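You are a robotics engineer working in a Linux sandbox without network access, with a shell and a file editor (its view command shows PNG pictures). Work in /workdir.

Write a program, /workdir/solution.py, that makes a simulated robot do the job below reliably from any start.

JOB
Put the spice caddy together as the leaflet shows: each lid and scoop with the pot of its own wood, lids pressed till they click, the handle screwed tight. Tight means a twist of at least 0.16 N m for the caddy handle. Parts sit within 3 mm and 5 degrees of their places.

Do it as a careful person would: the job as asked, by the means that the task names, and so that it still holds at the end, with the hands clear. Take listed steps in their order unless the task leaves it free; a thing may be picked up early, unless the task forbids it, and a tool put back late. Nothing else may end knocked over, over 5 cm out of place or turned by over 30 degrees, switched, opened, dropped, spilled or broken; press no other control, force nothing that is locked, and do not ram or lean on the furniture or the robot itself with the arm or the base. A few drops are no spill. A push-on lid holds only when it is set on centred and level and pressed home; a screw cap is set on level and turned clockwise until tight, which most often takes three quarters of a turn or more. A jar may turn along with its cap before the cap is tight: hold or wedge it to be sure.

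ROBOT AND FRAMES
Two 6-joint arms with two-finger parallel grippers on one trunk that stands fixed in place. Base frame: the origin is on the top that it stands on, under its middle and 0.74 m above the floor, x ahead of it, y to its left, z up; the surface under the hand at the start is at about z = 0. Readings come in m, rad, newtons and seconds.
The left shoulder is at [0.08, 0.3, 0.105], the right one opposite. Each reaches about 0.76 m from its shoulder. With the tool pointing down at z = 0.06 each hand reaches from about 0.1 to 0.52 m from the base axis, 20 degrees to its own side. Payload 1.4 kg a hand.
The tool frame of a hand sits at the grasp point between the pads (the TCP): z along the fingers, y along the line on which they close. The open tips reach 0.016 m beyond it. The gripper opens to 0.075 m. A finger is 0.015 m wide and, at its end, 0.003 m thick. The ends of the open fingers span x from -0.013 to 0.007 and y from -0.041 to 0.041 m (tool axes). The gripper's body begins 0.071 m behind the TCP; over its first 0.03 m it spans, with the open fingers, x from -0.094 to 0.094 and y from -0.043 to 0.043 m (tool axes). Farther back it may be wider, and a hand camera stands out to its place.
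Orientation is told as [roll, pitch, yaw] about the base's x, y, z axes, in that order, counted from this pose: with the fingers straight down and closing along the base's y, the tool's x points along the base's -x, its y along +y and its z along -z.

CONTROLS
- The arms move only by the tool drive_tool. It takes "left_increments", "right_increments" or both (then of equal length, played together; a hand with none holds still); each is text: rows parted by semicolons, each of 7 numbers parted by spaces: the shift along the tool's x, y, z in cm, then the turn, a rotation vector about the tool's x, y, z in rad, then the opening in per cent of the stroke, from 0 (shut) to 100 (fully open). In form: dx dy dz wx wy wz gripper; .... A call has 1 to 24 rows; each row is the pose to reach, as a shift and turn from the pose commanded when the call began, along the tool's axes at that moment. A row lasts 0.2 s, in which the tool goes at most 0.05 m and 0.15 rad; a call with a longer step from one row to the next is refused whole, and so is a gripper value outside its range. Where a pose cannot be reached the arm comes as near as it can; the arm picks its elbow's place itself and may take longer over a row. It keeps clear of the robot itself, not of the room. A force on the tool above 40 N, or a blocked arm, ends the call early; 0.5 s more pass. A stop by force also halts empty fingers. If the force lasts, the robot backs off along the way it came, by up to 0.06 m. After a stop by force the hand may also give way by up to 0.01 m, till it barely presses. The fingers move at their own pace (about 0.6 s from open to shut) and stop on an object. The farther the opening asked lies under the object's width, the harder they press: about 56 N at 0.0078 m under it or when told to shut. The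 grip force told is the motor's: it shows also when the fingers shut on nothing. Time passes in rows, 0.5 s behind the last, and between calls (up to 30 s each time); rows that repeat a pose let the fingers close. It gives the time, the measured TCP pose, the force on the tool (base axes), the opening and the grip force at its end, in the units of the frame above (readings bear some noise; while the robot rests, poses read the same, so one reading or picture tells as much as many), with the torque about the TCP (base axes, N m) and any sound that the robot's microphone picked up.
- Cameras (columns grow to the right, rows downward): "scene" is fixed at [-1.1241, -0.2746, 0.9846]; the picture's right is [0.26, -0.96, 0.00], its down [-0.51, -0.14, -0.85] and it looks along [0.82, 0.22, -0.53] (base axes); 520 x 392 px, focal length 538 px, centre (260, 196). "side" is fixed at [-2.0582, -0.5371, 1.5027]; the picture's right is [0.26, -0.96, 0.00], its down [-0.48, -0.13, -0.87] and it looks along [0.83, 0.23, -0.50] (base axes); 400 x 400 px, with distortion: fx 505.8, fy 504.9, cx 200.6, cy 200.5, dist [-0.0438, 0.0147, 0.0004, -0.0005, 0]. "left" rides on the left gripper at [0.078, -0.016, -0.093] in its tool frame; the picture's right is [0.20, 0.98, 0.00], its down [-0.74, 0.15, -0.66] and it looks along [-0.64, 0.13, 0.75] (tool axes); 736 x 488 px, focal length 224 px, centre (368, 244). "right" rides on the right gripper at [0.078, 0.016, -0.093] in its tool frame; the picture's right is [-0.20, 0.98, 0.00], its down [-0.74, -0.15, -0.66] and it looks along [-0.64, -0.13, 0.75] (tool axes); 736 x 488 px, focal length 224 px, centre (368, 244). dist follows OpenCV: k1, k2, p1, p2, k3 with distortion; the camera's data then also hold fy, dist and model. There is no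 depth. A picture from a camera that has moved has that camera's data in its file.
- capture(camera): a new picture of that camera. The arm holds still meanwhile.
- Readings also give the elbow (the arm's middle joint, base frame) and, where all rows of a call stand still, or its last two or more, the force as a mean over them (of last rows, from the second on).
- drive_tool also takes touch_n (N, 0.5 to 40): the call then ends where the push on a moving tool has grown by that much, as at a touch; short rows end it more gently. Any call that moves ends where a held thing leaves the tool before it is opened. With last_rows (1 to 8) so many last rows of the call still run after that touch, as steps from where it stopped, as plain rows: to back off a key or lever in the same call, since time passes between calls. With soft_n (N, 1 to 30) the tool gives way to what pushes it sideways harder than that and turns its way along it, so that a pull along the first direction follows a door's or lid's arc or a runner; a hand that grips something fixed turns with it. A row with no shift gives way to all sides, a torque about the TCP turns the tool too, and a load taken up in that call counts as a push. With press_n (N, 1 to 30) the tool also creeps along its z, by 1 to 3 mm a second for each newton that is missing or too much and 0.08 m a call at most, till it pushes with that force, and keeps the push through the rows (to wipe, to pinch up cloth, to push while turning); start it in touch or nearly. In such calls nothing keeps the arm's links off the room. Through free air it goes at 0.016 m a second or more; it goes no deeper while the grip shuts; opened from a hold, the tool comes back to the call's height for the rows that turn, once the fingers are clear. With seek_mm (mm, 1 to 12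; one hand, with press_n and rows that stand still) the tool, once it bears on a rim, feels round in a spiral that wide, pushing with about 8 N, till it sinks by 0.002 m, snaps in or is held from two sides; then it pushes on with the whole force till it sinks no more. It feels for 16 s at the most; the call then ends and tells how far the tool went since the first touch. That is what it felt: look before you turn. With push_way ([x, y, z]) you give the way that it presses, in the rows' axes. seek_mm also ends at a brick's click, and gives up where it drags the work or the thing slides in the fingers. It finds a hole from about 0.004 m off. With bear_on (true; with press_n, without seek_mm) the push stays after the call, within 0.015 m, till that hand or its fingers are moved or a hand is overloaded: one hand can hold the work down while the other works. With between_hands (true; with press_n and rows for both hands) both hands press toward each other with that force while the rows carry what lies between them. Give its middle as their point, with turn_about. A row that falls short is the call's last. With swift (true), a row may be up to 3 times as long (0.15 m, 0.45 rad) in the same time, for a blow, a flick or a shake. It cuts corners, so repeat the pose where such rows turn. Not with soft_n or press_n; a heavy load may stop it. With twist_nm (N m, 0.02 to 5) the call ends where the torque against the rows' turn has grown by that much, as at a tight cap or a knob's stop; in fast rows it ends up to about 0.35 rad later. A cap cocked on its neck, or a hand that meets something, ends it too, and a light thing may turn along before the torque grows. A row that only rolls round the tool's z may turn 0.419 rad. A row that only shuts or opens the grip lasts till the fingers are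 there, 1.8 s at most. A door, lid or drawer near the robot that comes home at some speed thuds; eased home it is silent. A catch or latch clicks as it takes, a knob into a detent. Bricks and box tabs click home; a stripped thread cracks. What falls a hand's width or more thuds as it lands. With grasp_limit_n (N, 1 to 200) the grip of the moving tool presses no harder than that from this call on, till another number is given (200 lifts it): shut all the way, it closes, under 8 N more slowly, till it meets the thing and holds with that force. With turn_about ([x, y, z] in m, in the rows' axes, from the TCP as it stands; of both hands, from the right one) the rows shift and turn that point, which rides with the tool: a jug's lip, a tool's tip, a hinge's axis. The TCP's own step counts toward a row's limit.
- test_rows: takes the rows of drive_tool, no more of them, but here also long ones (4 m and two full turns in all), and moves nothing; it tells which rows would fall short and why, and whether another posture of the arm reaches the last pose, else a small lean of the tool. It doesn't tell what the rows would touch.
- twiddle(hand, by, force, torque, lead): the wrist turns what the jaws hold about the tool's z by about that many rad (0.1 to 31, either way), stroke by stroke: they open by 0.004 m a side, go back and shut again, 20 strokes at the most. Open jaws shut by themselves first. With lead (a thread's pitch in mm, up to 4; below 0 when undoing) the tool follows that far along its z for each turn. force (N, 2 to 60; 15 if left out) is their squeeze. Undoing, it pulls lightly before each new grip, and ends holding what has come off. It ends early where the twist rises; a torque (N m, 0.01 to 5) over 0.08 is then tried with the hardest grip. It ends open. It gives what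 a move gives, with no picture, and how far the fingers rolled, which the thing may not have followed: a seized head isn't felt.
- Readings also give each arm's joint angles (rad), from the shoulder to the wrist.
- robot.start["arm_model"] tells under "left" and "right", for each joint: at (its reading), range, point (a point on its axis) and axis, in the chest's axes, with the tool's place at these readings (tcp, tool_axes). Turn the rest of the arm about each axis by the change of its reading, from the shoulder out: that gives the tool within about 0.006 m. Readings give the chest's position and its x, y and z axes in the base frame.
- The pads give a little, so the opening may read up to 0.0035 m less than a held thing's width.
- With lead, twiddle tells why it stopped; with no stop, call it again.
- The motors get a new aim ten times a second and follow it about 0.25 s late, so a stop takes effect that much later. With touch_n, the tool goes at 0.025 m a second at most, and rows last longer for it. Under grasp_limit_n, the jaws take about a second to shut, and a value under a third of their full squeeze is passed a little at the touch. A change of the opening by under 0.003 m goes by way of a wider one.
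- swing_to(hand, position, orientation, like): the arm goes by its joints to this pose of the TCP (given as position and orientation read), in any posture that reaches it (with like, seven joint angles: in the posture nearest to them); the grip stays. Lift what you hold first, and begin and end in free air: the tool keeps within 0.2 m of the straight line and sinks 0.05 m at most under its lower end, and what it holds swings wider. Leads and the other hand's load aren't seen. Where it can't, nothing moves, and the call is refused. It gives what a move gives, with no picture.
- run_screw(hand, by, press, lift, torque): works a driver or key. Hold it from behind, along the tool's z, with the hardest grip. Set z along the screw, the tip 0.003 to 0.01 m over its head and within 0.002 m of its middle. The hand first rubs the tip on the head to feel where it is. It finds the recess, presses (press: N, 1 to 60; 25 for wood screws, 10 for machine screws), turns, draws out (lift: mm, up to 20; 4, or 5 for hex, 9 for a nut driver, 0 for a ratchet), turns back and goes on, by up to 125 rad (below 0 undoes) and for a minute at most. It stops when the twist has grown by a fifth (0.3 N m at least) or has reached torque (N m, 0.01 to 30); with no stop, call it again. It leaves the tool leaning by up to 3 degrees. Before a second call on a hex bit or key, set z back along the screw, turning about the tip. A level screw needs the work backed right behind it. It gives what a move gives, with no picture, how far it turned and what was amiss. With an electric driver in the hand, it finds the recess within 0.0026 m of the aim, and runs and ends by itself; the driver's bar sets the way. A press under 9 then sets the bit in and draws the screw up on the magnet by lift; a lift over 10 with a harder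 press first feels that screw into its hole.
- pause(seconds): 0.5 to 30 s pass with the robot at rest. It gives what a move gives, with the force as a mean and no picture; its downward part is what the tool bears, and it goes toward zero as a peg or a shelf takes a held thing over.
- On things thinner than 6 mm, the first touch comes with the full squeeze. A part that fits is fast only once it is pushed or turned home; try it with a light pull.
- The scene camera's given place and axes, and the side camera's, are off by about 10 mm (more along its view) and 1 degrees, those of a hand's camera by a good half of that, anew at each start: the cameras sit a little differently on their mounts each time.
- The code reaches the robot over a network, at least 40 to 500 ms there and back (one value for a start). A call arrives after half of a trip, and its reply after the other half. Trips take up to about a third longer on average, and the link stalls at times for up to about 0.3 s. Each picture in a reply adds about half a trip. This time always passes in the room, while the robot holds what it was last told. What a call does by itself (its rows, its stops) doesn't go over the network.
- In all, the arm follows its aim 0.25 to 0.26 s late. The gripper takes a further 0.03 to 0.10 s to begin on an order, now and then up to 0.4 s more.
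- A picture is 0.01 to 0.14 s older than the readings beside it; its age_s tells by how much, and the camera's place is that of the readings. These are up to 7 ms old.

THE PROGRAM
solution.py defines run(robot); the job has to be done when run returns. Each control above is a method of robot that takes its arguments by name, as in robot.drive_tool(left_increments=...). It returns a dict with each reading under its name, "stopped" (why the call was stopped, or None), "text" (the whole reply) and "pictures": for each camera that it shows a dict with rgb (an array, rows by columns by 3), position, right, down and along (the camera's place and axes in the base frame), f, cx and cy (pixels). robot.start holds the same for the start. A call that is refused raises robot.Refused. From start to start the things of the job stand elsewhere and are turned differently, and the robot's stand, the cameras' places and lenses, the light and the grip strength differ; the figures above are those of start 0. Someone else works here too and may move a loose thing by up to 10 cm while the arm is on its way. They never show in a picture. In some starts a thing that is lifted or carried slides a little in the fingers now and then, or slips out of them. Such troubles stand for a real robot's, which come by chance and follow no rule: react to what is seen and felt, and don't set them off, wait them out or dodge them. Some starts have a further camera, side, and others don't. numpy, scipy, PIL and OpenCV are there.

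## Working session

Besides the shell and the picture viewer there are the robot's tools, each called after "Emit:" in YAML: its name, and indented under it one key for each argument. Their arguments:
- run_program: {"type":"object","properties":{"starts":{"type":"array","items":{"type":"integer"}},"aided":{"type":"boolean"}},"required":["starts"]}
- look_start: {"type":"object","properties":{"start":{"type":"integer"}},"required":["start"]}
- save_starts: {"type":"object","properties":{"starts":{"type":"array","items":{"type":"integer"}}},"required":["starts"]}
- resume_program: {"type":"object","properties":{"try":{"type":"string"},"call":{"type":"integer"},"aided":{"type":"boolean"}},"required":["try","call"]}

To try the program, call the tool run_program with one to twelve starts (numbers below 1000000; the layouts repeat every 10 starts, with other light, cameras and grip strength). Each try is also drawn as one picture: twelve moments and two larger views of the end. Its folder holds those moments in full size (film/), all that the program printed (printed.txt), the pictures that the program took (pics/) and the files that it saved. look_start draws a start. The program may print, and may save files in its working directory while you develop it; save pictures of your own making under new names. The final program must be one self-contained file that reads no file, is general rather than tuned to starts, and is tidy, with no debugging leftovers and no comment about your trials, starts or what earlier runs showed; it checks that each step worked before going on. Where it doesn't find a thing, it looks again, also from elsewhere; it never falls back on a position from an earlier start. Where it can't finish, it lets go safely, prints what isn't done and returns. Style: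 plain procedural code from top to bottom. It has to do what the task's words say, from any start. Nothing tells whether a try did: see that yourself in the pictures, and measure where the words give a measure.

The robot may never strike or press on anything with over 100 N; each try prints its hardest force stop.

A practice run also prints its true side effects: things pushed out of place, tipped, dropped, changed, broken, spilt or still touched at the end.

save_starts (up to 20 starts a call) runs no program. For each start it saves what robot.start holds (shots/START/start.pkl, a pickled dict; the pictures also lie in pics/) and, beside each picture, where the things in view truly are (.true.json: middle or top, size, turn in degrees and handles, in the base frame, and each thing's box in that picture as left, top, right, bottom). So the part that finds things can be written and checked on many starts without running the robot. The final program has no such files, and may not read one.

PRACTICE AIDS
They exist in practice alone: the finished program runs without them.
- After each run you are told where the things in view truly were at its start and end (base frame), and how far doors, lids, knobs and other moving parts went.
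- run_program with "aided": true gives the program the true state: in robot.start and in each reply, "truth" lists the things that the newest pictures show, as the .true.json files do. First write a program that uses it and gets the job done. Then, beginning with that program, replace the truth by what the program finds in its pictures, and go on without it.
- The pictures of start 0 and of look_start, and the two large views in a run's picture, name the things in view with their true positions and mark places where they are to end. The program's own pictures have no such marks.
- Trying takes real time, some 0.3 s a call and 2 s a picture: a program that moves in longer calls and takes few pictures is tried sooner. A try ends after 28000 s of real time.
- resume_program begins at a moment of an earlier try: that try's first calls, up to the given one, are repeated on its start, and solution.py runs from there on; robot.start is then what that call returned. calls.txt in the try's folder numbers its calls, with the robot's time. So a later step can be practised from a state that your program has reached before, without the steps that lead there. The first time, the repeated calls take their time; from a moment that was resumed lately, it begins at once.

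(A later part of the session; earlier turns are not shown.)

View /workdir/pics/m0.png

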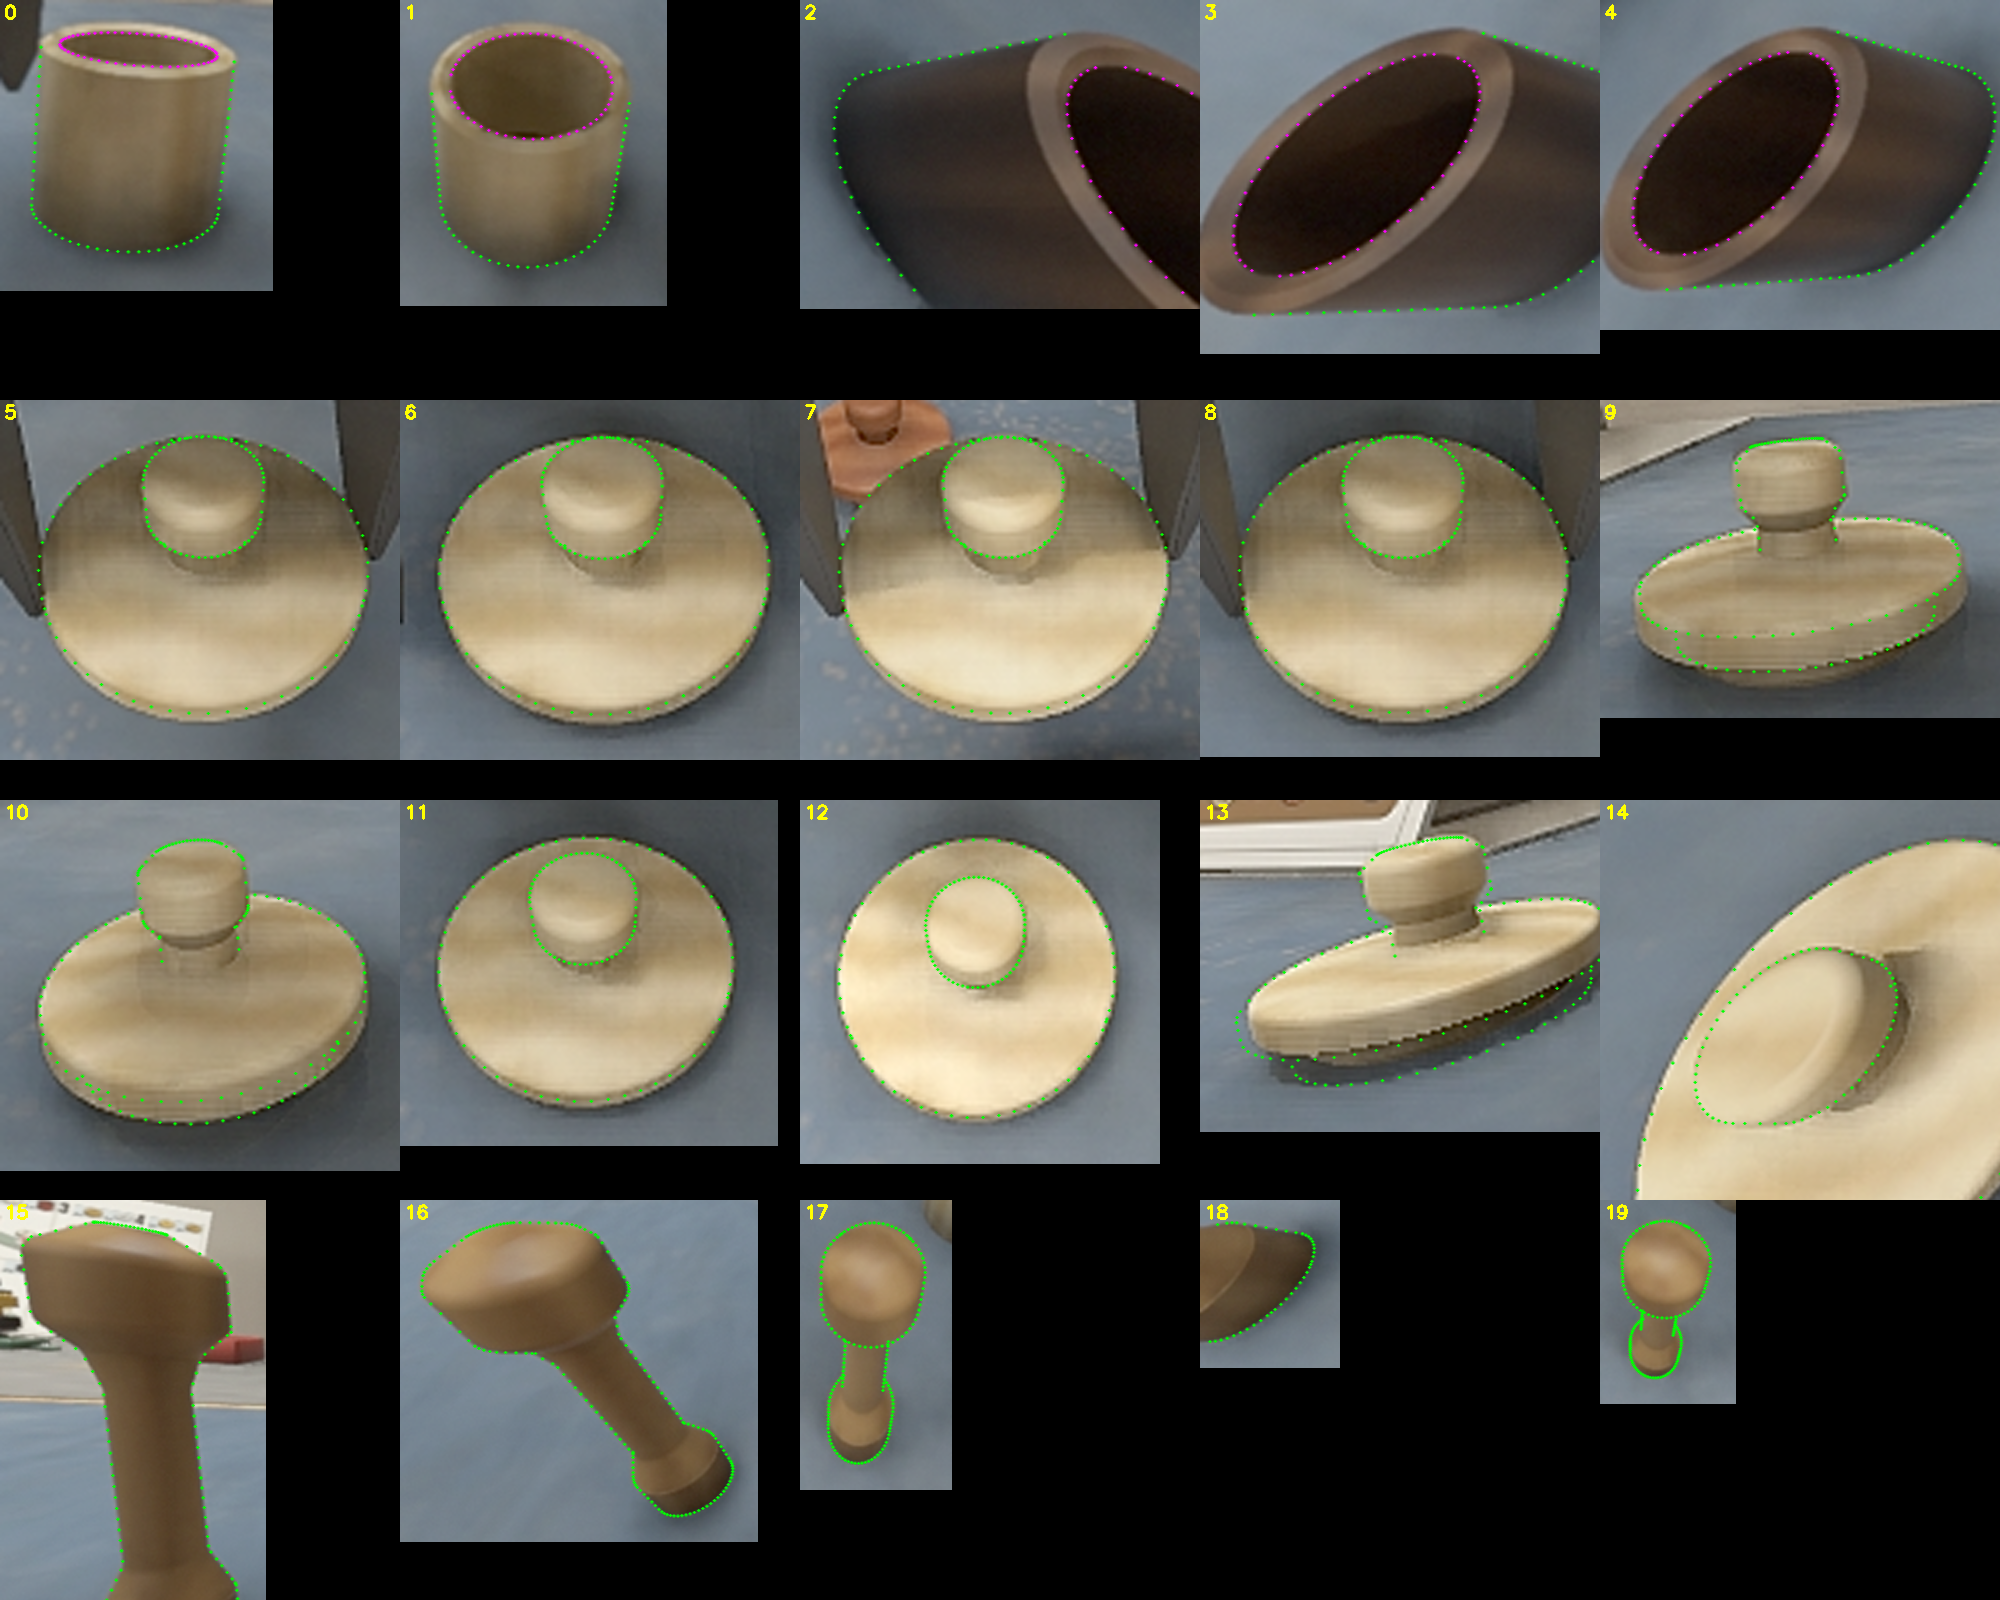

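```bash
cd /workdir; ls -la . dev src runs shots pics | head -150; cat dev/lib.py
```

```text
.:
total 36
drwxr-xr-x  8 agent agent 4096 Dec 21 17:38 .
drwxr-xr-x 22 root  root  4096 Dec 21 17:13 ..
drwxr-xr-x  3 agent agent 4096 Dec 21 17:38 dev
drwxr-xr-x  2 agent agent 4096 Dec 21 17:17 pics
drwxr-xr-x  6 agent agent 4096 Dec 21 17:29 runs
drwxr-xr-x 22 agent agent 4096 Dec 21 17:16 shots
-rw-r--r--  1 agent agent 2252 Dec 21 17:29 solution.py
drwxr-xr-x  2 agent agent 4096 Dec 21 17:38 src
drwxr-xr-x  3 agent agent 4096 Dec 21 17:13 start0

dev:
total 64
drwxr-xr-x 3 agent agent 4096 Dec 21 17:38 .
drwxr-xr-x 8 agent agent 4096 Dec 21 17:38 ..
drwxr-xr-x 2 agent agent 4096 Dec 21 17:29 __pycache__
-rw-r--r-- 1 agent agent 2786 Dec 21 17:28 board0.pkl
-rw-r--r-- 1 agent agent 1603 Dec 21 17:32 cal0.py
-rw-r--r-- 1 agent agent  169 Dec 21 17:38 core.py
-rw-r--r-- 1 agent agent  992 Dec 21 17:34 fing0.py
-rw-r--r-- 1 agent agent 5975 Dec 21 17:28 fit0.py
-rw-r--r-- 1 agent agent  779 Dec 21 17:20 kin0.py
-rw-r--r-- 1 agent agent 4489 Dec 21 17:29 lib.py
-rw-r--r-- 1 agent agent  915 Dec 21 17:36 meas0.py
-rw-r--r-- 1 agent agent 5085 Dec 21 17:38 shapefit.py
-rw-r--r-- 1 agent agent 2935 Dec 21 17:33 view.py

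pics:
total 4368
drwxr-xr-x 2 agent agent    4096 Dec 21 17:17 .
drwxr-xr-x 8 agent agent    4096 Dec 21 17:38 ..
-rw-r--r-- 1 agent agent 2178848 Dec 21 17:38 m0.png
-rw-r--r-- 1 agent agent 1068258 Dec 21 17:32 m1.png
-rw-r--r-- 1 agent agent 1212770 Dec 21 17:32 m2.png

runs:
total 24
drwxr-xr-x 6 agent agent 4096 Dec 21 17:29 .
drwxr-xr-x 8 agent agent 4096 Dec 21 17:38 ..
drwxr-xr-x 3 agent agent 4096 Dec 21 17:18 002_start4
drwxr-xr-x 4 agent agent 4096 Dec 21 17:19 003_start4
drwxr-xr-x 4 agent agent 4096 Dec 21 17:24 004_start4
drwxr-xr-x 4 agent agent 4096 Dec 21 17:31 005_start4

shots:
total 88
drwxr-xr-x 22 agent agent 4096 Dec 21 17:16 .
drwxr-xr-x  8 agent agent 4096 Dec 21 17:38 ..
drwxr-xr-x  3 agent agent 4096 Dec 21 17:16 0
drwxr-xr-x  3 agent agent 4096 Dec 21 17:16 1
drwxr-xr-x  3 agent agent 4096 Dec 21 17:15 10
drwxr-xr-x  3 agent agent 4096 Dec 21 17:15 11
drwxr-xr-x  3 agent agent 4096 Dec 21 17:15 12
drwxr-xr-x  3 agent agent 4096 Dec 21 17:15 13
drwxr-xr-x  3 agent agent 4096 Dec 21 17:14 14
drwxr-xr-x  3 agent agent 4096 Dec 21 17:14 15
drwxr-xr-x  3 agent agent 4096 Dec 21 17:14 16
drwxr-xr-x  3 agent agent 4096 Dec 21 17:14 17
drwxr-xr-x  3 agent agent 4096 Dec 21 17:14 18
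drwxr-xr-x  3 agent agent 4096 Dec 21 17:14 19
drwxr-xr-x  3 agent agent 4096 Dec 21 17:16 2
drwxr-xr-x  3 agent agent 4096 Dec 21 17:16 3
drwxr-xr-x  3 agent agent 4096 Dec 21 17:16 4
drwxr-xr-x  3 agent agent 4096 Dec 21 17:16 5
drwxr-xr-x  3 agent agent 4096 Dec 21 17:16 6
drwxr-xr-x  3 agent agent 4096 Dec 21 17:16 7
drwxr-xr-x  3 agent agent 4096 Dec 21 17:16 8
drwxr-xr-x  3 agent agent 4096 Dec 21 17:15 9

src:
total 24
drwxr-xr-x 2 agent agent 4096 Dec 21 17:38 .
drwxr-xr-x 8 agent agent 4096 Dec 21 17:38 ..
-rw-r--r-- 1 agent agent 1877 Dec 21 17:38 10_frames.py
-rw-r--r-- 1 agent agent 3424 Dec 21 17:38 20_shapes.py
-rw-r--r-- 1 agent agent 5551 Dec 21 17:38 40_fit.py
import numpy as np, pickle
from scipy.spatial.transform import Rotation as Ro
np.set_printoptions(precision=4,suppress=True,linewidth=170)
R0=np.diag([-1.,1,-1])
def Rx(a): c,s=np.cos(a),np.sin(a); return np.array([[1,0,0],[0,c,-s],[0,s,c]])
def Ry(a): c,s=np.cos(a),np.sin(a); return np.array([[c,0,s],[0,1,0],[-s,0,c]])
def Rz(a): c,s=np.cos(a),np.sin(a); return np.array([[c,-s,0],[s,c,0],[0,0,1]])
def pose(r,h): return np.array(r[h+'_position']), Ro.from_euler('xyz',r[h+'_orientation']).as_matrix()@R0
def ori(R): return Ro.from_matrix(R@R0.T).as_euler('xyz')
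def tool(yaw,pitch=0,roll=0):
    "pitch>0: fingers point forward/out"
    return Rz(yaw)@Ry(-pitch)@Rx(roll)@R0
SIDE={'left':1,'right':-1}
L1=.264; L2=np.hypot(.245,.06); A2=np.arctan2(.06,.245); L3=.074; TCP=np.array([.044,0,.1664])
LO=np.array([-2.583,-1.536,.035,-1.536,.035,-2.059]); HI=np.array([3.019,2.059,3.054,1.536,3.107,2.059])
def fk(h,q):
    s=SIDE[h]
    A=Rz(-s*q[0]); p=np.array([.06,.3*s,.105])+A@[.02,0,0]; pts=[p]
    p=p+A@Ry(q[1])@[0,0,L1]; pts.append(p)
    p=p+A@Ry(q[1]+q[2]-A2)@[0,0,L2]; pts.append(p)
    B=A@Ry(q[1]+q[2]+q[3]-np.pi)
    p=p+B@[0,0,-L3]; pts.append(p)
    R=B@Rx(s*(q[4]-np.pi/2))@Rz(s*q[5])@R0
    return p+R@TCP,R,pts
def ik(h,p,R):
    s=SIDE[h]
    W=p-R@TCP-np.array([.06,.3*s,.105])
    az=np.arctan2(W[1],W[0])
    M=Rz(-az)@R@R0.T
    b=np.arcsin(-np.clip(M[1,2],-1,1)); a=np.arctan2(M[0,2],M[2,2]); c=np.arctan2(M[1,0],M[1,1])
    r=np.hypot(W[0],W[1])-.02+L3*np.sin(a); z=W[2]+L3*np.cos(a)
    d=np.hypot(r,z); cs=(d*d-L1*L1-L2*L2)/(2*L1*L2)
    if cs>1: return None
    e=np.arccos(max(cs,-1))
    q1=np.arctan2(r,z)-np.arctan2(L2*np.sin(e),L1+L2*np.cos(e))
    q2=e+A2
    return np.array([-s*az,q1,q2,a+np.pi-q1-q2,s*b+np.pi/2,s*c])
def ok(q,m=0): return q is not None and (q>LO+m).all() and (q<HI-m).all()
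def joints(r,h): return np.delete(np.array(r[h+'_joint angles']),2)
class Bot:
    def __init__(s,robot):
        s.robot=robot; s.last=robot.start; s.log=[('start',robot.start)]
        s.cmd={h:pose(robot.start,h) for h in SIDE}; s.g={h:min(100,robot.start[h+'_opening']/.00075) for h in SIDE}
    def note(s,t,r):
        if 'left_position' in r: s.last=r
        s.log.append((t,r)); return r
    def swing(s,h,p,R):
        q=ik(h,np.array(p),R)
        assert ok(q),q
        r=s.robot.swing_to(hand=h,position=list(map(float,p)),orientation=list(map(float,ori(R))),like=list(map(float,np.insert(q,2,0))))
        s.cmd[h]=(np.array(p,float),R); return s.note('swing',r)
    def move(s,h,p,R=None,g=None,step=.03,hold=0,**kw):
        p0,Ra=s.cmd[h]; p=np.array(p,float)
        if R is None: R=Ra
        if g is not None: s.g[h]=g
        d=Ra.T@(p-p0); w=Ro.from_matrix(Ra.T@R).as_rotvec()
        n=int(min(24-hold,max(1,np.ceil(np.linalg.norm(d)/step),np.ceil(np.linalg.norm(w)/.12))))
        rows=';'.join(' '.join('%.4f'%v for v in [*(d*100*min(k,n)/n),*(w*min(k,n)/n),s.g[h]]) for k in range(1,n+1+hold))
        r=s.robot.drive_tool(**{h+'_increments':rows},**kw)
        s.cmd[h]=(p,R)
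        if r['stopped']: print('stopped:',r['stopped']); s.cmd[h]=pose(r,h)
        return s.note('move',r)
    def rel(s,h,d,**kw): return s.move(h,s.cmd[h][0]+np.array(d),**kw)
    def grip(s,h,g,**kw): return s.move(h,s.cmd[h][0],g=g,**kw)
    def cap(s,c,tag=''):
        r=s.robot.capture(camera=c); r=dict(r); r['state']={k:v for k,v in s.last.items() if k!='pictures'}; r['cam']=c; r['tag']=tag; r['cmd']=dict(s.cmd)
        s.log.append(('cap',r)); return r['pictures'][c]
    def save(s): pickle.dump(s.log,open('log.pkl','wb'))
if __name__=='__main__':
    for st in (0,4,5):
        d=pickle.load(open(f'../shots/{st}/start.pkl','rb'))
        for h in SIDE:
            p,R=pose(d,h); print(ik(h,p,R),joints(d,h), fk(h,joints(d,h))[0]-p)
    rng=np.random.default_rng(0)
    from kin0 import fk as fk0
    for h in SIDE:
        q=np.array([.3,.5,1.2,.7,1.1,.8]); p,R,_=fk(h,q); print(ik(h,p,R)); p0,R1,_=fk0(d['arm_model'][h],np.insert(q,2,0)); print(p-p0,np.abs(R-R1).max())
    for pitch in (0,15,30,45,60,75,90):
        print('pitch',pitch)
        for z in (.02,.06,.1,.14,.18,.22,.26,.3):
            rs=[r for r in np.arange(0,.8,.005) if ok(ik('left',np.array([.06+r,.3,z]),tool(0,np.radians(pitch))),.02)]
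            print('   z',z,(round(min(rs),3),round(max(rs),3)) if rs else None,end='')
        print()
def truth(b,name):
    for t,r in b.log[::-1]:
        for x in r.get('truth',[]):
            if x['name']==name: return x
```

```bash
cd /workdir; for f in src/*.py dev/core.py dev/view.py dev/shapefit.py; do echo "#### $f"; cat $f; done
```

```text
#### src/10_frames.py
import cv2
import numpy as np
from scipy.optimize import least_squares
from scipy.spatial import ConvexHull
from scipy.spatial.transform import Rotation

MM = 0.001
DEG = np.pi / 180
UP = np.array([0.0, 0.0, 1.0])
inv = np.linalg.inv
norm = np.linalg.norm


# ---------------------------------------------------------------- poses as 4 x 4 matrices

def shift(x=0.0, y=0.0, z=0.0):
    pose = np.tile(np.eye(4), np.broadcast(x, y, z).shape + (1, 1))
    pose[..., 0, 3], pose[..., 1, 3], pose[..., 2, 3] = x, y, z
    return pose


def turn(axis, angle):
    """The turn about "x", "y" or "z"; an array of angles gives an array of poses."""
    i, j = {"x": (1, 2), "y": (2, 0), "z": (0, 1)}[axis]
    pose = np.tile(np.eye(4), np.shape(angle) + (1, 1))
    pose[..., i, i] = pose[..., j, j] = np.cos(angle)
    pose[..., j, i], pose[..., i, j] = np.sin(angle), -np.sin(angle)
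    return pose


def to_pose(vector):
    """The pose of a shift and a rotation vector."""
    pose = shift(*vector[:3])
    pose[:3, :3] = cv2.Rodrigues(np.array(vector[3:], float))[0]
    return pose


def to_vector(pose):
    return np.r_[pose[:3, 3], Rotation.from_matrix(pose[:3, :3]).as_rotvec()]


def apply(pose, points):
    return np.asarray(points) @ pose[:3, :3].T + pose[:3, 3]


def unit(vectors):
    return vectors / np.maximum(norm(vectors, axis=-1, keepdims=True), 1e-12)


def dot(a, b):
    return np.sum(a * b, axis=-1)


def yaw_of(pose):
    return np.arctan2(pose[1, 0], pose[0, 0])


def tilt_of(pose):
    return np.arccos(np.clip(pose[2, 2], -1, 1))


def subdivide(line, step):
    """The corners of a line with points put in between, at most step apart."""
    line = np.array(line, float)
    pieces = [np.linspace(a, b, max(1, int(np.ceil(norm(b - a) / step))), endpoint=False)
              for a, b in zip(line, line[1:])]
    return np.vstack(pieces + [line[-1:]])
#### src/20_shapes.py


# ---------------------------------------------------------------- the shapes of things
# A shape has edges to fit to pictures, convex pieces that hide what lies behind them, and
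# blocks (x, y, z, half length, half width, rounding, half height) to keep clear of.

def edge_set(start, end, face, other, always=False):
    """Edges between two faces. Those marked always show as a step from a lit face to a shaded one."""
    count = len(start)
    return {"at": (start + end) / 2, "along": end - start, "face": np.broadcast_to(face, (count, 3)),
            "other": np.broadcast_to(other, (count, 3)), "always": np.full(count, always)}


def skin_edges(rings):
    """The convex edges of a skin laid over a stack of closed rings."""
    ahead = np.roll(rings, -1, axis=1)
    normal = unit(np.cross(ahead[1:] - rings[:-1], rings[1:] - ahead[:-1]))
    middle = (rings[1:] + rings[:-1] + ahead[1:] + ahead[:-1]) / 4
    sets = []
    for group in ((rings[1:-1], ahead[1:-1], normal[:-1], normal[1:], middle[1:]),
                  (rings[:-1], rings[1:], np.roll(normal, 1, axis=1), normal, middle)):
        start, end, face, other, beyond = (part.reshape(-1, 3) for part in group)
        keep = (dot(face, unit(beyond - start)) < -1e-3) & (norm(end - start, axis=1) > 1e-5)
        sets.append(edge_set(start[keep], end[keep], face[keep], other[keep]))
    return sets


def rim_edges(ring, hollow):
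    """The edge of a level face: round a hollow in it or round the face itself, counter-clockwise."""
    ahead = np.roll(ring, -1, axis=0)
    return edge_set(ring, ahead, UP, unit(np.cross(ahead - ring, UP)) * (-1 if hollow else 1), True)


def convex(points):
    hull = ConvexHull(np.reshape(points, (-1, 3)))
    return {"points": hull.points[hull.vertices], "planes": np.unique(hull.equations.round(6), axis=0)}


def shape(edge_sets, pieces, blocks, **more):
    edges = {key: np.concatenate([edges[key] for edges in edge_sets]) for key in edge_sets[0]}
    return dict(more, edges=edges, pieces=[convex(piece) for piece in pieces], blocks=np.array(blocks, float) * MM)


def circle(radius, z, x=0.0, y=0.0, count=60):
    angle = np.arange(count) * 2 * np.pi / count
    return np.c_[x + radius * np.cos(angle), y + radius * np.sin(angle), np.full(count, z)] * MM


def oblong(half_x, half_y, z, x=0.0, y=0.0, rounding=0.0, step=5.0):
    arc = np.linspace(0, np.pi / 2, 5 if rounding else 1)
    corners = [(x + sx * (half_x - rounding) + rounding * np.cos(a + k * np.pi / 2),
                y + sy * (half_y - rounding) + rounding * np.sin(a + k * np.pi / 2), z)
               for k, (sx, sy) in enumerate([(1, 1), (-1, 1), (-1, -1), (1, -1)]) for a in arc]
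    return subdivide(corners + corners[:1], step)[:-1] * MM


def turned_shape(sections, rims=()):
    """A part made on a lathe, from the (radius, height) outlines of its convex sections."""
    outline = [point for section in sections for point in section]
    outline = [(0, outline[0][1])] + [p for p, q in zip(outline, outline[1:] + [None]) if p != q]
    rings = np.array([circle(r, z) for r, z in subdivide(outline + [(0, outline[-1][1])], 3.0)])
    pieces = [[circle(r, z, count=24) for r, z in section] for section in sections]
    blocks = [(0, 0, (s[0][1] + s[-1][1]) / 2, 0, 0, max(r for r, z in s), (s[-1][1] - s[0][1]) / 2)
              for s in sections]
    return shape(skin_edges(rings) + list(rims), pieces, blocks, round=True)
#### src/40_fit.py


# ---------------------------------------------------------------- fitting shapes to a picture

def project(view, points):
    """The pixels of points given in the camera's frame."""
    return points[..., :2] / np.maximum(points[..., 2:], 1e-3) * view["f"] + view["centre"]


def inside_picture(view, pixels, border=4):
    height, width = view["rgb"].shape[:2]
    return ((pixels >= border) & (pixels <= np.array([width, height]) - 1 - border)).all(axis=-1)


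def sample(image, pixels):
    pixels = pixels.astype(np.float32)
    return cv2.remap(image, pixels[..., 0], pixels[..., 1], cv2.INTER_CUBIC, borderMode=cv2.BORDER_REPLICATE)


def hidden(points, form, pose, swell):
    """Which points, in the camera's frame, lie behind a shape swollen by so much."""
    start, eye = apply(inv(pose), points), inv(pose)[:3, 3]
    result = np.zeros(len(points), bool)
    for piece in form["pieces"]:
        normals, offsets = piece["planes"][:, :3], piece["planes"][:, 3] - swell
        here, there = start @ normals.T + offsets, normals @ eye + offsets
        crossing = here / np.where(np.abs(here - there) < 1e-12, 1e-12, here - there)
        enter = np.where(here > 0, np.where(there > 0, 2.0, crossing), 0.0).max(axis=1)
        leave = np.where(there > 0, crossing, 1.0).min(axis=1)
        result |= enter < leave
    return result


def visible_edges(view, form, pose, others):
    """The edges of a shape at a pose in the camera's frame that the camera sees past the others."""
    edges = form["edges"]
    ray = unit(inv(pose)[:3, 3] - edges["at"])
    first, second = dot(edges["face"], ray), dot(edges["other"], ray)
    lit = edges["always"] & (first > 0.15) & ((second < 0) | (second > form.get("grazing", 0.15)))
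    index = np.nonzero(lit | ~edges["always"] & ((first > 0) != (second > 0)))[0]
    points = apply(pose, edges["at"][index])
    keep = inside_picture(view, project(view, points)) & (points[:, 2] > 0.02)
    keep[keep] = ~hidden(points[keep], form, pose, -0.5 * MM)
    for other, other_pose, swell in others:
        keep[keep] = ~hidden(points[keep], other, other_pose, swell)
    index, points = index[keep], points[keep]
    lit, face, other = lit[index], edges["face"][index], edges["other"][index]
    plane = np.cross(edges["along"][index], ray[index])
    plane *= np.sign(dot(plane, np.where(lit[:, None], other, face + other)))[:, None]
    pixels = project(view, points)
    length = norm(project(view, points + edges["along"][index] @ pose[:3, :3].T) - pixels, axis=1)
    return {"index": index, "at": edges["at"][index], "pixels": pixels, "lit": lit,
            "outward": unit((plane @ pose[:3, :3].T)[:, :2]), "weight": np.minimum(length / 3, 1)}


def find_steps(view, edges, reach):
    """For each edge, how far outward the picture's step in colour lies, and how strong it is."""
    offsets = np.arange(-reach - 1.5, reach + 1.6, 0.5)
    across = edges["pixels"][:, None] + offsets[:, None] * edges["outward"][:, None]
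    along = (edges["outward"][:, ::-1] * [1, -1])[:, None]
    colours = sum(sample(view["rgb"], across + k * along) for k in (-1, 0, 1)) / 3
    change = unit(colours[:, -2:].sum(axis=1) - colours[:, :2].sum(axis=1))
    change[edges["lit"]] = -unit(np.ones(3))
    slope = dot(colours[:, 2:] - colours[:, :-2], change[:, None])
    peak = (slope[:, 1:-1] >= slope[:, :-2]) & (slope[:, 1:-1] >= slope[:, 2:])
    near = np.exp(-0.5 * (offsets[2:-2] / reach) ** 2)
    best = np.argmax(slope[:, 1:-1] * peak * near, axis=1)
    rows = np.arange(len(best))
    before, top, after = (slope[rows, best + k] for k in range(3))
    fine = np.clip(0.25 * (before - after) / np.minimum(before - 2 * top + after, -1e-6), -0.25, 0.25)
    return offsets[best + 2] + fine, np.maximum(top, 0) * peak[rows, best]


def fit(view, form, guess, spread, others=(), reaches=(8, 5, 3, 2), start=None):
    """Moves a shape from a guess at its pose in the camera's frame onto the picture's edges.

    spread holds the guess's doubt along and about the shape's axes. Gives the pose, the share of
    its visible edges that the picture bears out, their number and what they tell of the pose.
    """
    pose = guess if start is None else start
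    prior = np.diag(1 / np.asarray(spread, float) ** 2)
    for reach in reaches:
        edges = visible_edges(view, form, pose, others)
        if edges["weight"].sum() < 8:
            return {"pose": guess, "support": 0.0, "count": 0.0, "information": np.zeros((6, 6))}
        offset, strength = find_steps(view, edges, reach)
        found = edges["pixels"] + offset[:, None] * edges["outward"]
        trust = edges["weight"] * np.clip((strength - 3) / 12, 0, 1)
        for _ in range(4):
            points = apply(pose, edges["at"])
            miss = dot(found - project(view, points), edges["outward"])
            pull = np.c_[edges["outward"], -dot(edges["outward"], points[:, :2]) / points[:, 2]]
            pull = (pull * view["f"] / points[:, 2:]) @ pose[:3, :3]
            slopes = np.c_[pull, np.cross(edges["at"], pull)]
            weight = trust / (1 + (miss / (0.25 * reach)) ** 2) / max(1.0, reach / 4) ** 2
            information = slopes.T @ (slopes * weight[:, None])
            drift = to_vector(inv(guess) @ pose)
            pose = pose @ to_pose(np.linalg.solve(information + prior, slopes.T @ (weight * miss) - prior @ drift))
    agreed = edges["weight"] @ ((np.abs(miss) < 0.9) & (strength > 5))
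    return {"pose": pose, "support": agreed / edges["weight"].sum(), "count": agreed, "information": information}
#### dev/core.py
import glob
for _f in sorted(glob.glob('/workdir/src/[0-9]*.py')): exec(compile(open(_f).read(),_f,'exec'))
np.set_printoptions(precision=4,suppress=True,linewidth=170)
#### dev/view.py
import sys,pickle,cv2,numpy as np
def caps(run):
    log=pickle.load(open(f'/workdir/runs/{run}/log.pkl','rb'))
    return [r for t,r in log if t=='cap']
def sheet(ims,cols,name='m0',scale=1.0):
    ims=[cv2.resize(i,None,fx=scale,fy=scale,interpolation=cv2.INTER_CUBIC if scale>1 else cv2.INTER_AREA) if scale!=1 else i for i in ims]
    h=max(i.shape[0] for i in ims); w=max(i.shape[1] for i in ims)
    rows=-(-len(ims)//cols); out=np.zeros((h*rows,w*cols,3),np.uint8)
    for k,i in enumerate(ims):
        y,x=k//cols*h,k%cols*w; out[y:y+i.shape[0],x:x+i.shape[1]]=i
        cv2.putText(out,str(k),(x+4,y+18),0,.6,(255,255,0),2)
    cv2.imwrite(f'/workdir/pics/{name}.png',out[:,:,::-1])
def up(r): 
    im=r['pictures'][r['cam']]['rgb']; return im[::-1,::-1].copy() if r['cam'] in('left','right') else im
def camR(p): return np.array([p['right'],p['down'],p['along']]).T
def proj(p,X):
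    c=(np.asarray(X,float)-p['position'])@camR(p); return c[...,:2]/c[...,2:]*p['f']+[p['cx'],p['cy']]
def rect(p,O,U,V,ur,vr,res=.0005):
    "resample the picture on a plane"
    u=np.arange(ur[0],ur[1],res); v=np.arange(vr[1],vr[0],-res)
    X=np.asarray(O)+u[None,:,None]*np.asarray(U)+v[:,None,None]*np.asarray(V)
    px=(proj(p,X)-.5).astype(np.float32)
    return cv2.remap(p['rgb'],px[...,0],px[...,1],cv2.INTER_CUBIC)
def grid(im,ur,vr,res=.0005,step=.01,lab=2):
    im=im.copy(); o=im.copy()
    for k in range(int(np.ceil(ur[0]/step)),int(ur[1]/step)+1):
        x=int(round((k*step-ur[0])/res)); cv2.line(o,(x,0),(x,im.shape[0]),(0,255,0) if k else (255,0,0),1)
    for k in range(int(np.ceil(vr[0]/step)),int(vr[1]/step)+1):
        y=int(round((vr[1]-k*step)/res)); cv2.line(o,(0,y),(im.shape[1],y),(0,255,0) if k else (255,0,0),1)
    im=cv2.addWeighted(im,.75,o,.25,0)
    for k in range(int(np.ceil(ur[0]/step)),int(ur[1]/step)+1):
        if k%lab==0: cv2.putText(im,'%g'%round(k*step*1000),(int((k*step-ur[0])/res)-10,im.shape[0]-4),0,.4,(255,255,0),1)
    for k in range(int(np.ceil(vr[0]/step)),int(vr[1]/step)+1):
        if k%lab==0: cv2.putText(im,'%g'%round(k*step*1000),(2,int((vr[1]-k*step)/res)+4),0,.4,(255,255,0),1)
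    return im
def zoom(im,x0,x1,y0,y1,s=4,gamma=1,step=10):
    "crop with pixel-index grid labels"
    c=(255*(im[y0:y1,x0:x1]/255.)**gamma).astype(np.uint8)
    c=cv2.resize(c,None,fx=s,fy=s,interpolation=cv2.INTER_CUBIC); o=c.copy()
    for x in range(-(-x0//step)*step,x1,step): cv2.line(o,(int((x-x0+.5)*s),0),(int((x-x0+.5)*s),9999),(0,255,0),1)
    for y in range(-(-y0//step)*step,y1,step): cv2.line(o,(0,int((y-y0+.5)*s)),(9999,int((y-y0+.5)*s)),(0,255,0),1)
    c=cv2.addWeighted(c,.85,o,.15,0)
    for x in range(-(-x0//step)*step,x1,step):
        if x%(2*step)==0: cv2.putText(c,str(x),(int((x-x0)*s)-10,c.shape[0]-4),0,.4,(255,255,0),1)
    for y in range(-(-y0//step)*step,y1,step):
        if y%(2*step)==0: cv2.putText(c,str(y),(2,int((y-y0)*s)+6),0,.4,(255,255,0),1)
    return c
#### dev/shapefit.py
from core import *
from view import caps,sheet,pickle
import lib, fit0
def mkview(r):
    p=r['pictures'][r['cam']]; return dict(rgb=p['rgb'].astype(np.float32),f=p['f'],centre=np.array([p['cx'],p['cy']])-.5,cam=fit0.camT(p))
def tpose(r,name):
    t=[t for t in r['truth'] if t['name']==name]
    if not t: return None
    t=t[0]; return shift(*t['centre'][:2],t['foot_top_z'][0])@turn('z',t['yaw']*DEG)
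def overlay(v,form,pose,others=(),s=5,pad=12,im=None):
    e=visible_edges(v,form,pose,others); u=e['pixels']
    x0,y0=np.maximum(u.min(0).astype(int)-pad,0); x1,y1=u.max(0).astype(int)+pad
    im=cv2.resize((255*(v['rgb'][y0:y1,x0:x1]/255).clip(0,1)**.7).astype(np.uint8),None,fx=s,fy=s,interpolation=cv2.INTER_CUBIC)
    for q,l in zip((u-[x0,y0]+.5)*s-.5,e['lit']): cv2.circle(im,(int(q[0]*16),int(q[1]*16)),16,(255,0,255) if l else (0,255,0),-1,cv2.LINE_AA,4)
    return im[::-1,::-1].copy()
def pot(R,g): return turned_shape([[(R-g['cb'],0),(R,g['cb']),(R,50-g['ct']),(R-g['ct'],50)]],[rim_edges(circle(R-g['w'],50),True)])
def lid(R,g): return turned_shape([[(R-g['p0'],0),(R-4.6,g['d0'])],[(R-g['c0'],g['d0']),(R,g['d0']+g['c0']),(R,g['d1']-g['c1']),(R-g['c1'],g['d1'])],[(g['s'],g['d1']),(g['s'],g['k0'])],[(g['s'],g['k0']),(g['k'],g['k1']),(g['k'],g['k2']),(g['kt'],32)]])
def handle(g): return turned_shape([[(g['f']-.6,0),(g['f'],.6),(g['f'],g['f1']),(g['s0'],g['z0'])],[(g['s0'],g['z0']),(g['s1'],g['z1'])],[(g['s1'],g['z1']),(g['s2'],g['z2'])],[(g['s2'],g['z2']),(16,g['z3']),(16,g['z4']),(g['s5'],g['z5']),(g['s6'],112)]])
def refine(make,g,obs,rounds=3,spread=(.01,.01,.003,.02,.02,1e-4),ps=1.0,fixed=()):
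    "obs: [view,pose,arg]; alternates pose fits with a joint linearised solve for the shape"
    keys=[k for k in g if k not in fixed]; g0=dict(g)
    for it in range(rounds):
        A=np.eye(len(keys))/ps**2; b=np.array([(g0[k]-g[k])/ps**2 for k in keys]); forms={}; sup=[]
        for o in obs:
            v,pose,arg=o[:3]; oth=o[3] if len(o)>3 else ()
            if arg not in forms: forms[arg]=[make(arg,g)]+[make(arg,{**g,k:g[k]+.002}) for k in keys]
            F=forms[arg]; r=fit(v,F[0],pose,spread,oth,reaches=(5,3,2,2)); o[1]=pose=r['pose']; sup.append(round(r['support'],2))
            e=visible_edges(v,F[0],pose,oth); off,st=find_steps(v,e,2); w=e['weight']*np.clip((st-3)/12,0,1)/(1+(off/.5)**2)
            def d(X,P): return dot(project(v,apply(P,X))-e['pixels'],e['outward'])
            Jp=np.array([d(e['at'],pose@to_pose(np.eye(6)[i]*1e-5))/1e-5 for i in range(6)]).T
            Js=[]
            for f in F[1:]:
                if len(f['edges']['at'])==len(F[0]['edges']['at']): Js.append(d(f['edges']['at'][e['index']],pose)/.002)
                else:
                    from scipy.spatial import cKDTree
                    j=cKDTree(f['edges']['at']).query(e['at'])[1]; Js.append(np.clip(d(f['edges']['at'][j],pose)/.002,-3,3))
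            Js=np.array(Js).T
            Hp=Jp.T@(Jp*w[:,None])+np.diag(1/np.array(spread)**2); Hs=Js.T@(Jp*w[:,None]); K=Hs@inv(Hp)
            A+=Js.T@(Js*w[:,None])-K@Hs.T; b+=Js.T@(w*off)-K@(Jp.T@(w*off))
        dx=np.linalg.solve(A,b)
        for k,x in zip(keys,dx): g[k]=round(float(g[k]+x),2)
        print(g,np.round(np.mean(sup),3))
    return g
def collect(runs,names,form,minsup=.6,maxd=.3,spread=(.02,.02,.006,.04,.04,1e-4)):
    out=[]
    for run in runs:
        for r in caps(run):
            if r['cam'] not in lib.SIDE: continue
            v=mkview(r)
            for n,arg in names.items():
                P=tpose(r,n)
                if P is None: continue
                M=inv(v['cam'])@P
                if norm(M[:3,3])>maxd or not inside_picture(v,project(v,M[:3,3]),20): continue
                F=form(arg); best=None
                for dx,dy in [(0,0),(.008,0),(-.008,0),(0,.008),(0,-.008)]:
                    x=fit(v,F,M,spread,reaches=(14,9,5,3,2),start=M@shift(dx,dy))
                    if best is None or x['support']>best['support']: best=x
                if best['support']>minsup and best['count']>25: out.append([v,best['pose'],arg])
    return out
if __name__=='__main__':
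    runs=['004_start4','005_start4']; ims=[]
    g=dict(cb=1.,ct=1.,w=4.5); o=collect(runs,{'ash spice pot':28,'cherry spice pot':25.5,'walnut spice pot':23},lambda R:pot(R,g),.7); print(len(o)); refine(pot,g,o)
    o.sort(key=lambda x:norm(x[1][:3,3])); ims+=[overlay(v,pot(a,g),M,s=3) for v,M,a in o[:5]]
    g=dict(p0=6.,d0=7.,c0=.5,d1=13.5,c1=1.5,s=6.2,k0=19.,k=9.,k1=22.,k2=30.,kt=6.); o=collect(runs,{'ash pot lid':28,'cherry pot lid':25.5,'walnut pot lid':23},lambda R:lid(R,g),.6); print(len(o)); refine(lid,g,o,4)
    o.sort(key=lambda x:norm(x[1][:3,3])); ims+=[overlay(v,lid(a,g),M,s=3.5) for v,M,a in o[:10]]
    g=dict(f=13.,f1=16.,s0=7.8,z0=29.,s1=7.4,z1=75.,s2=10.,z2=83.,z3=89.5,z4=104.,s5=14.5,z5=107.,s6=5.); o=collect(runs,{'caddy handle':0},lambda R:handle(g),.6); print(len(o)); refine(lambda a,g:handle(g),g,o)
    o.sort(key=lambda x:norm(x[1][:3,3])); ims+=[overlay(v,handle(g),M,s=2)[:400] for v,M,a in o[:5]]
    sheet([i[:400,:400] for i in ims],5)
```

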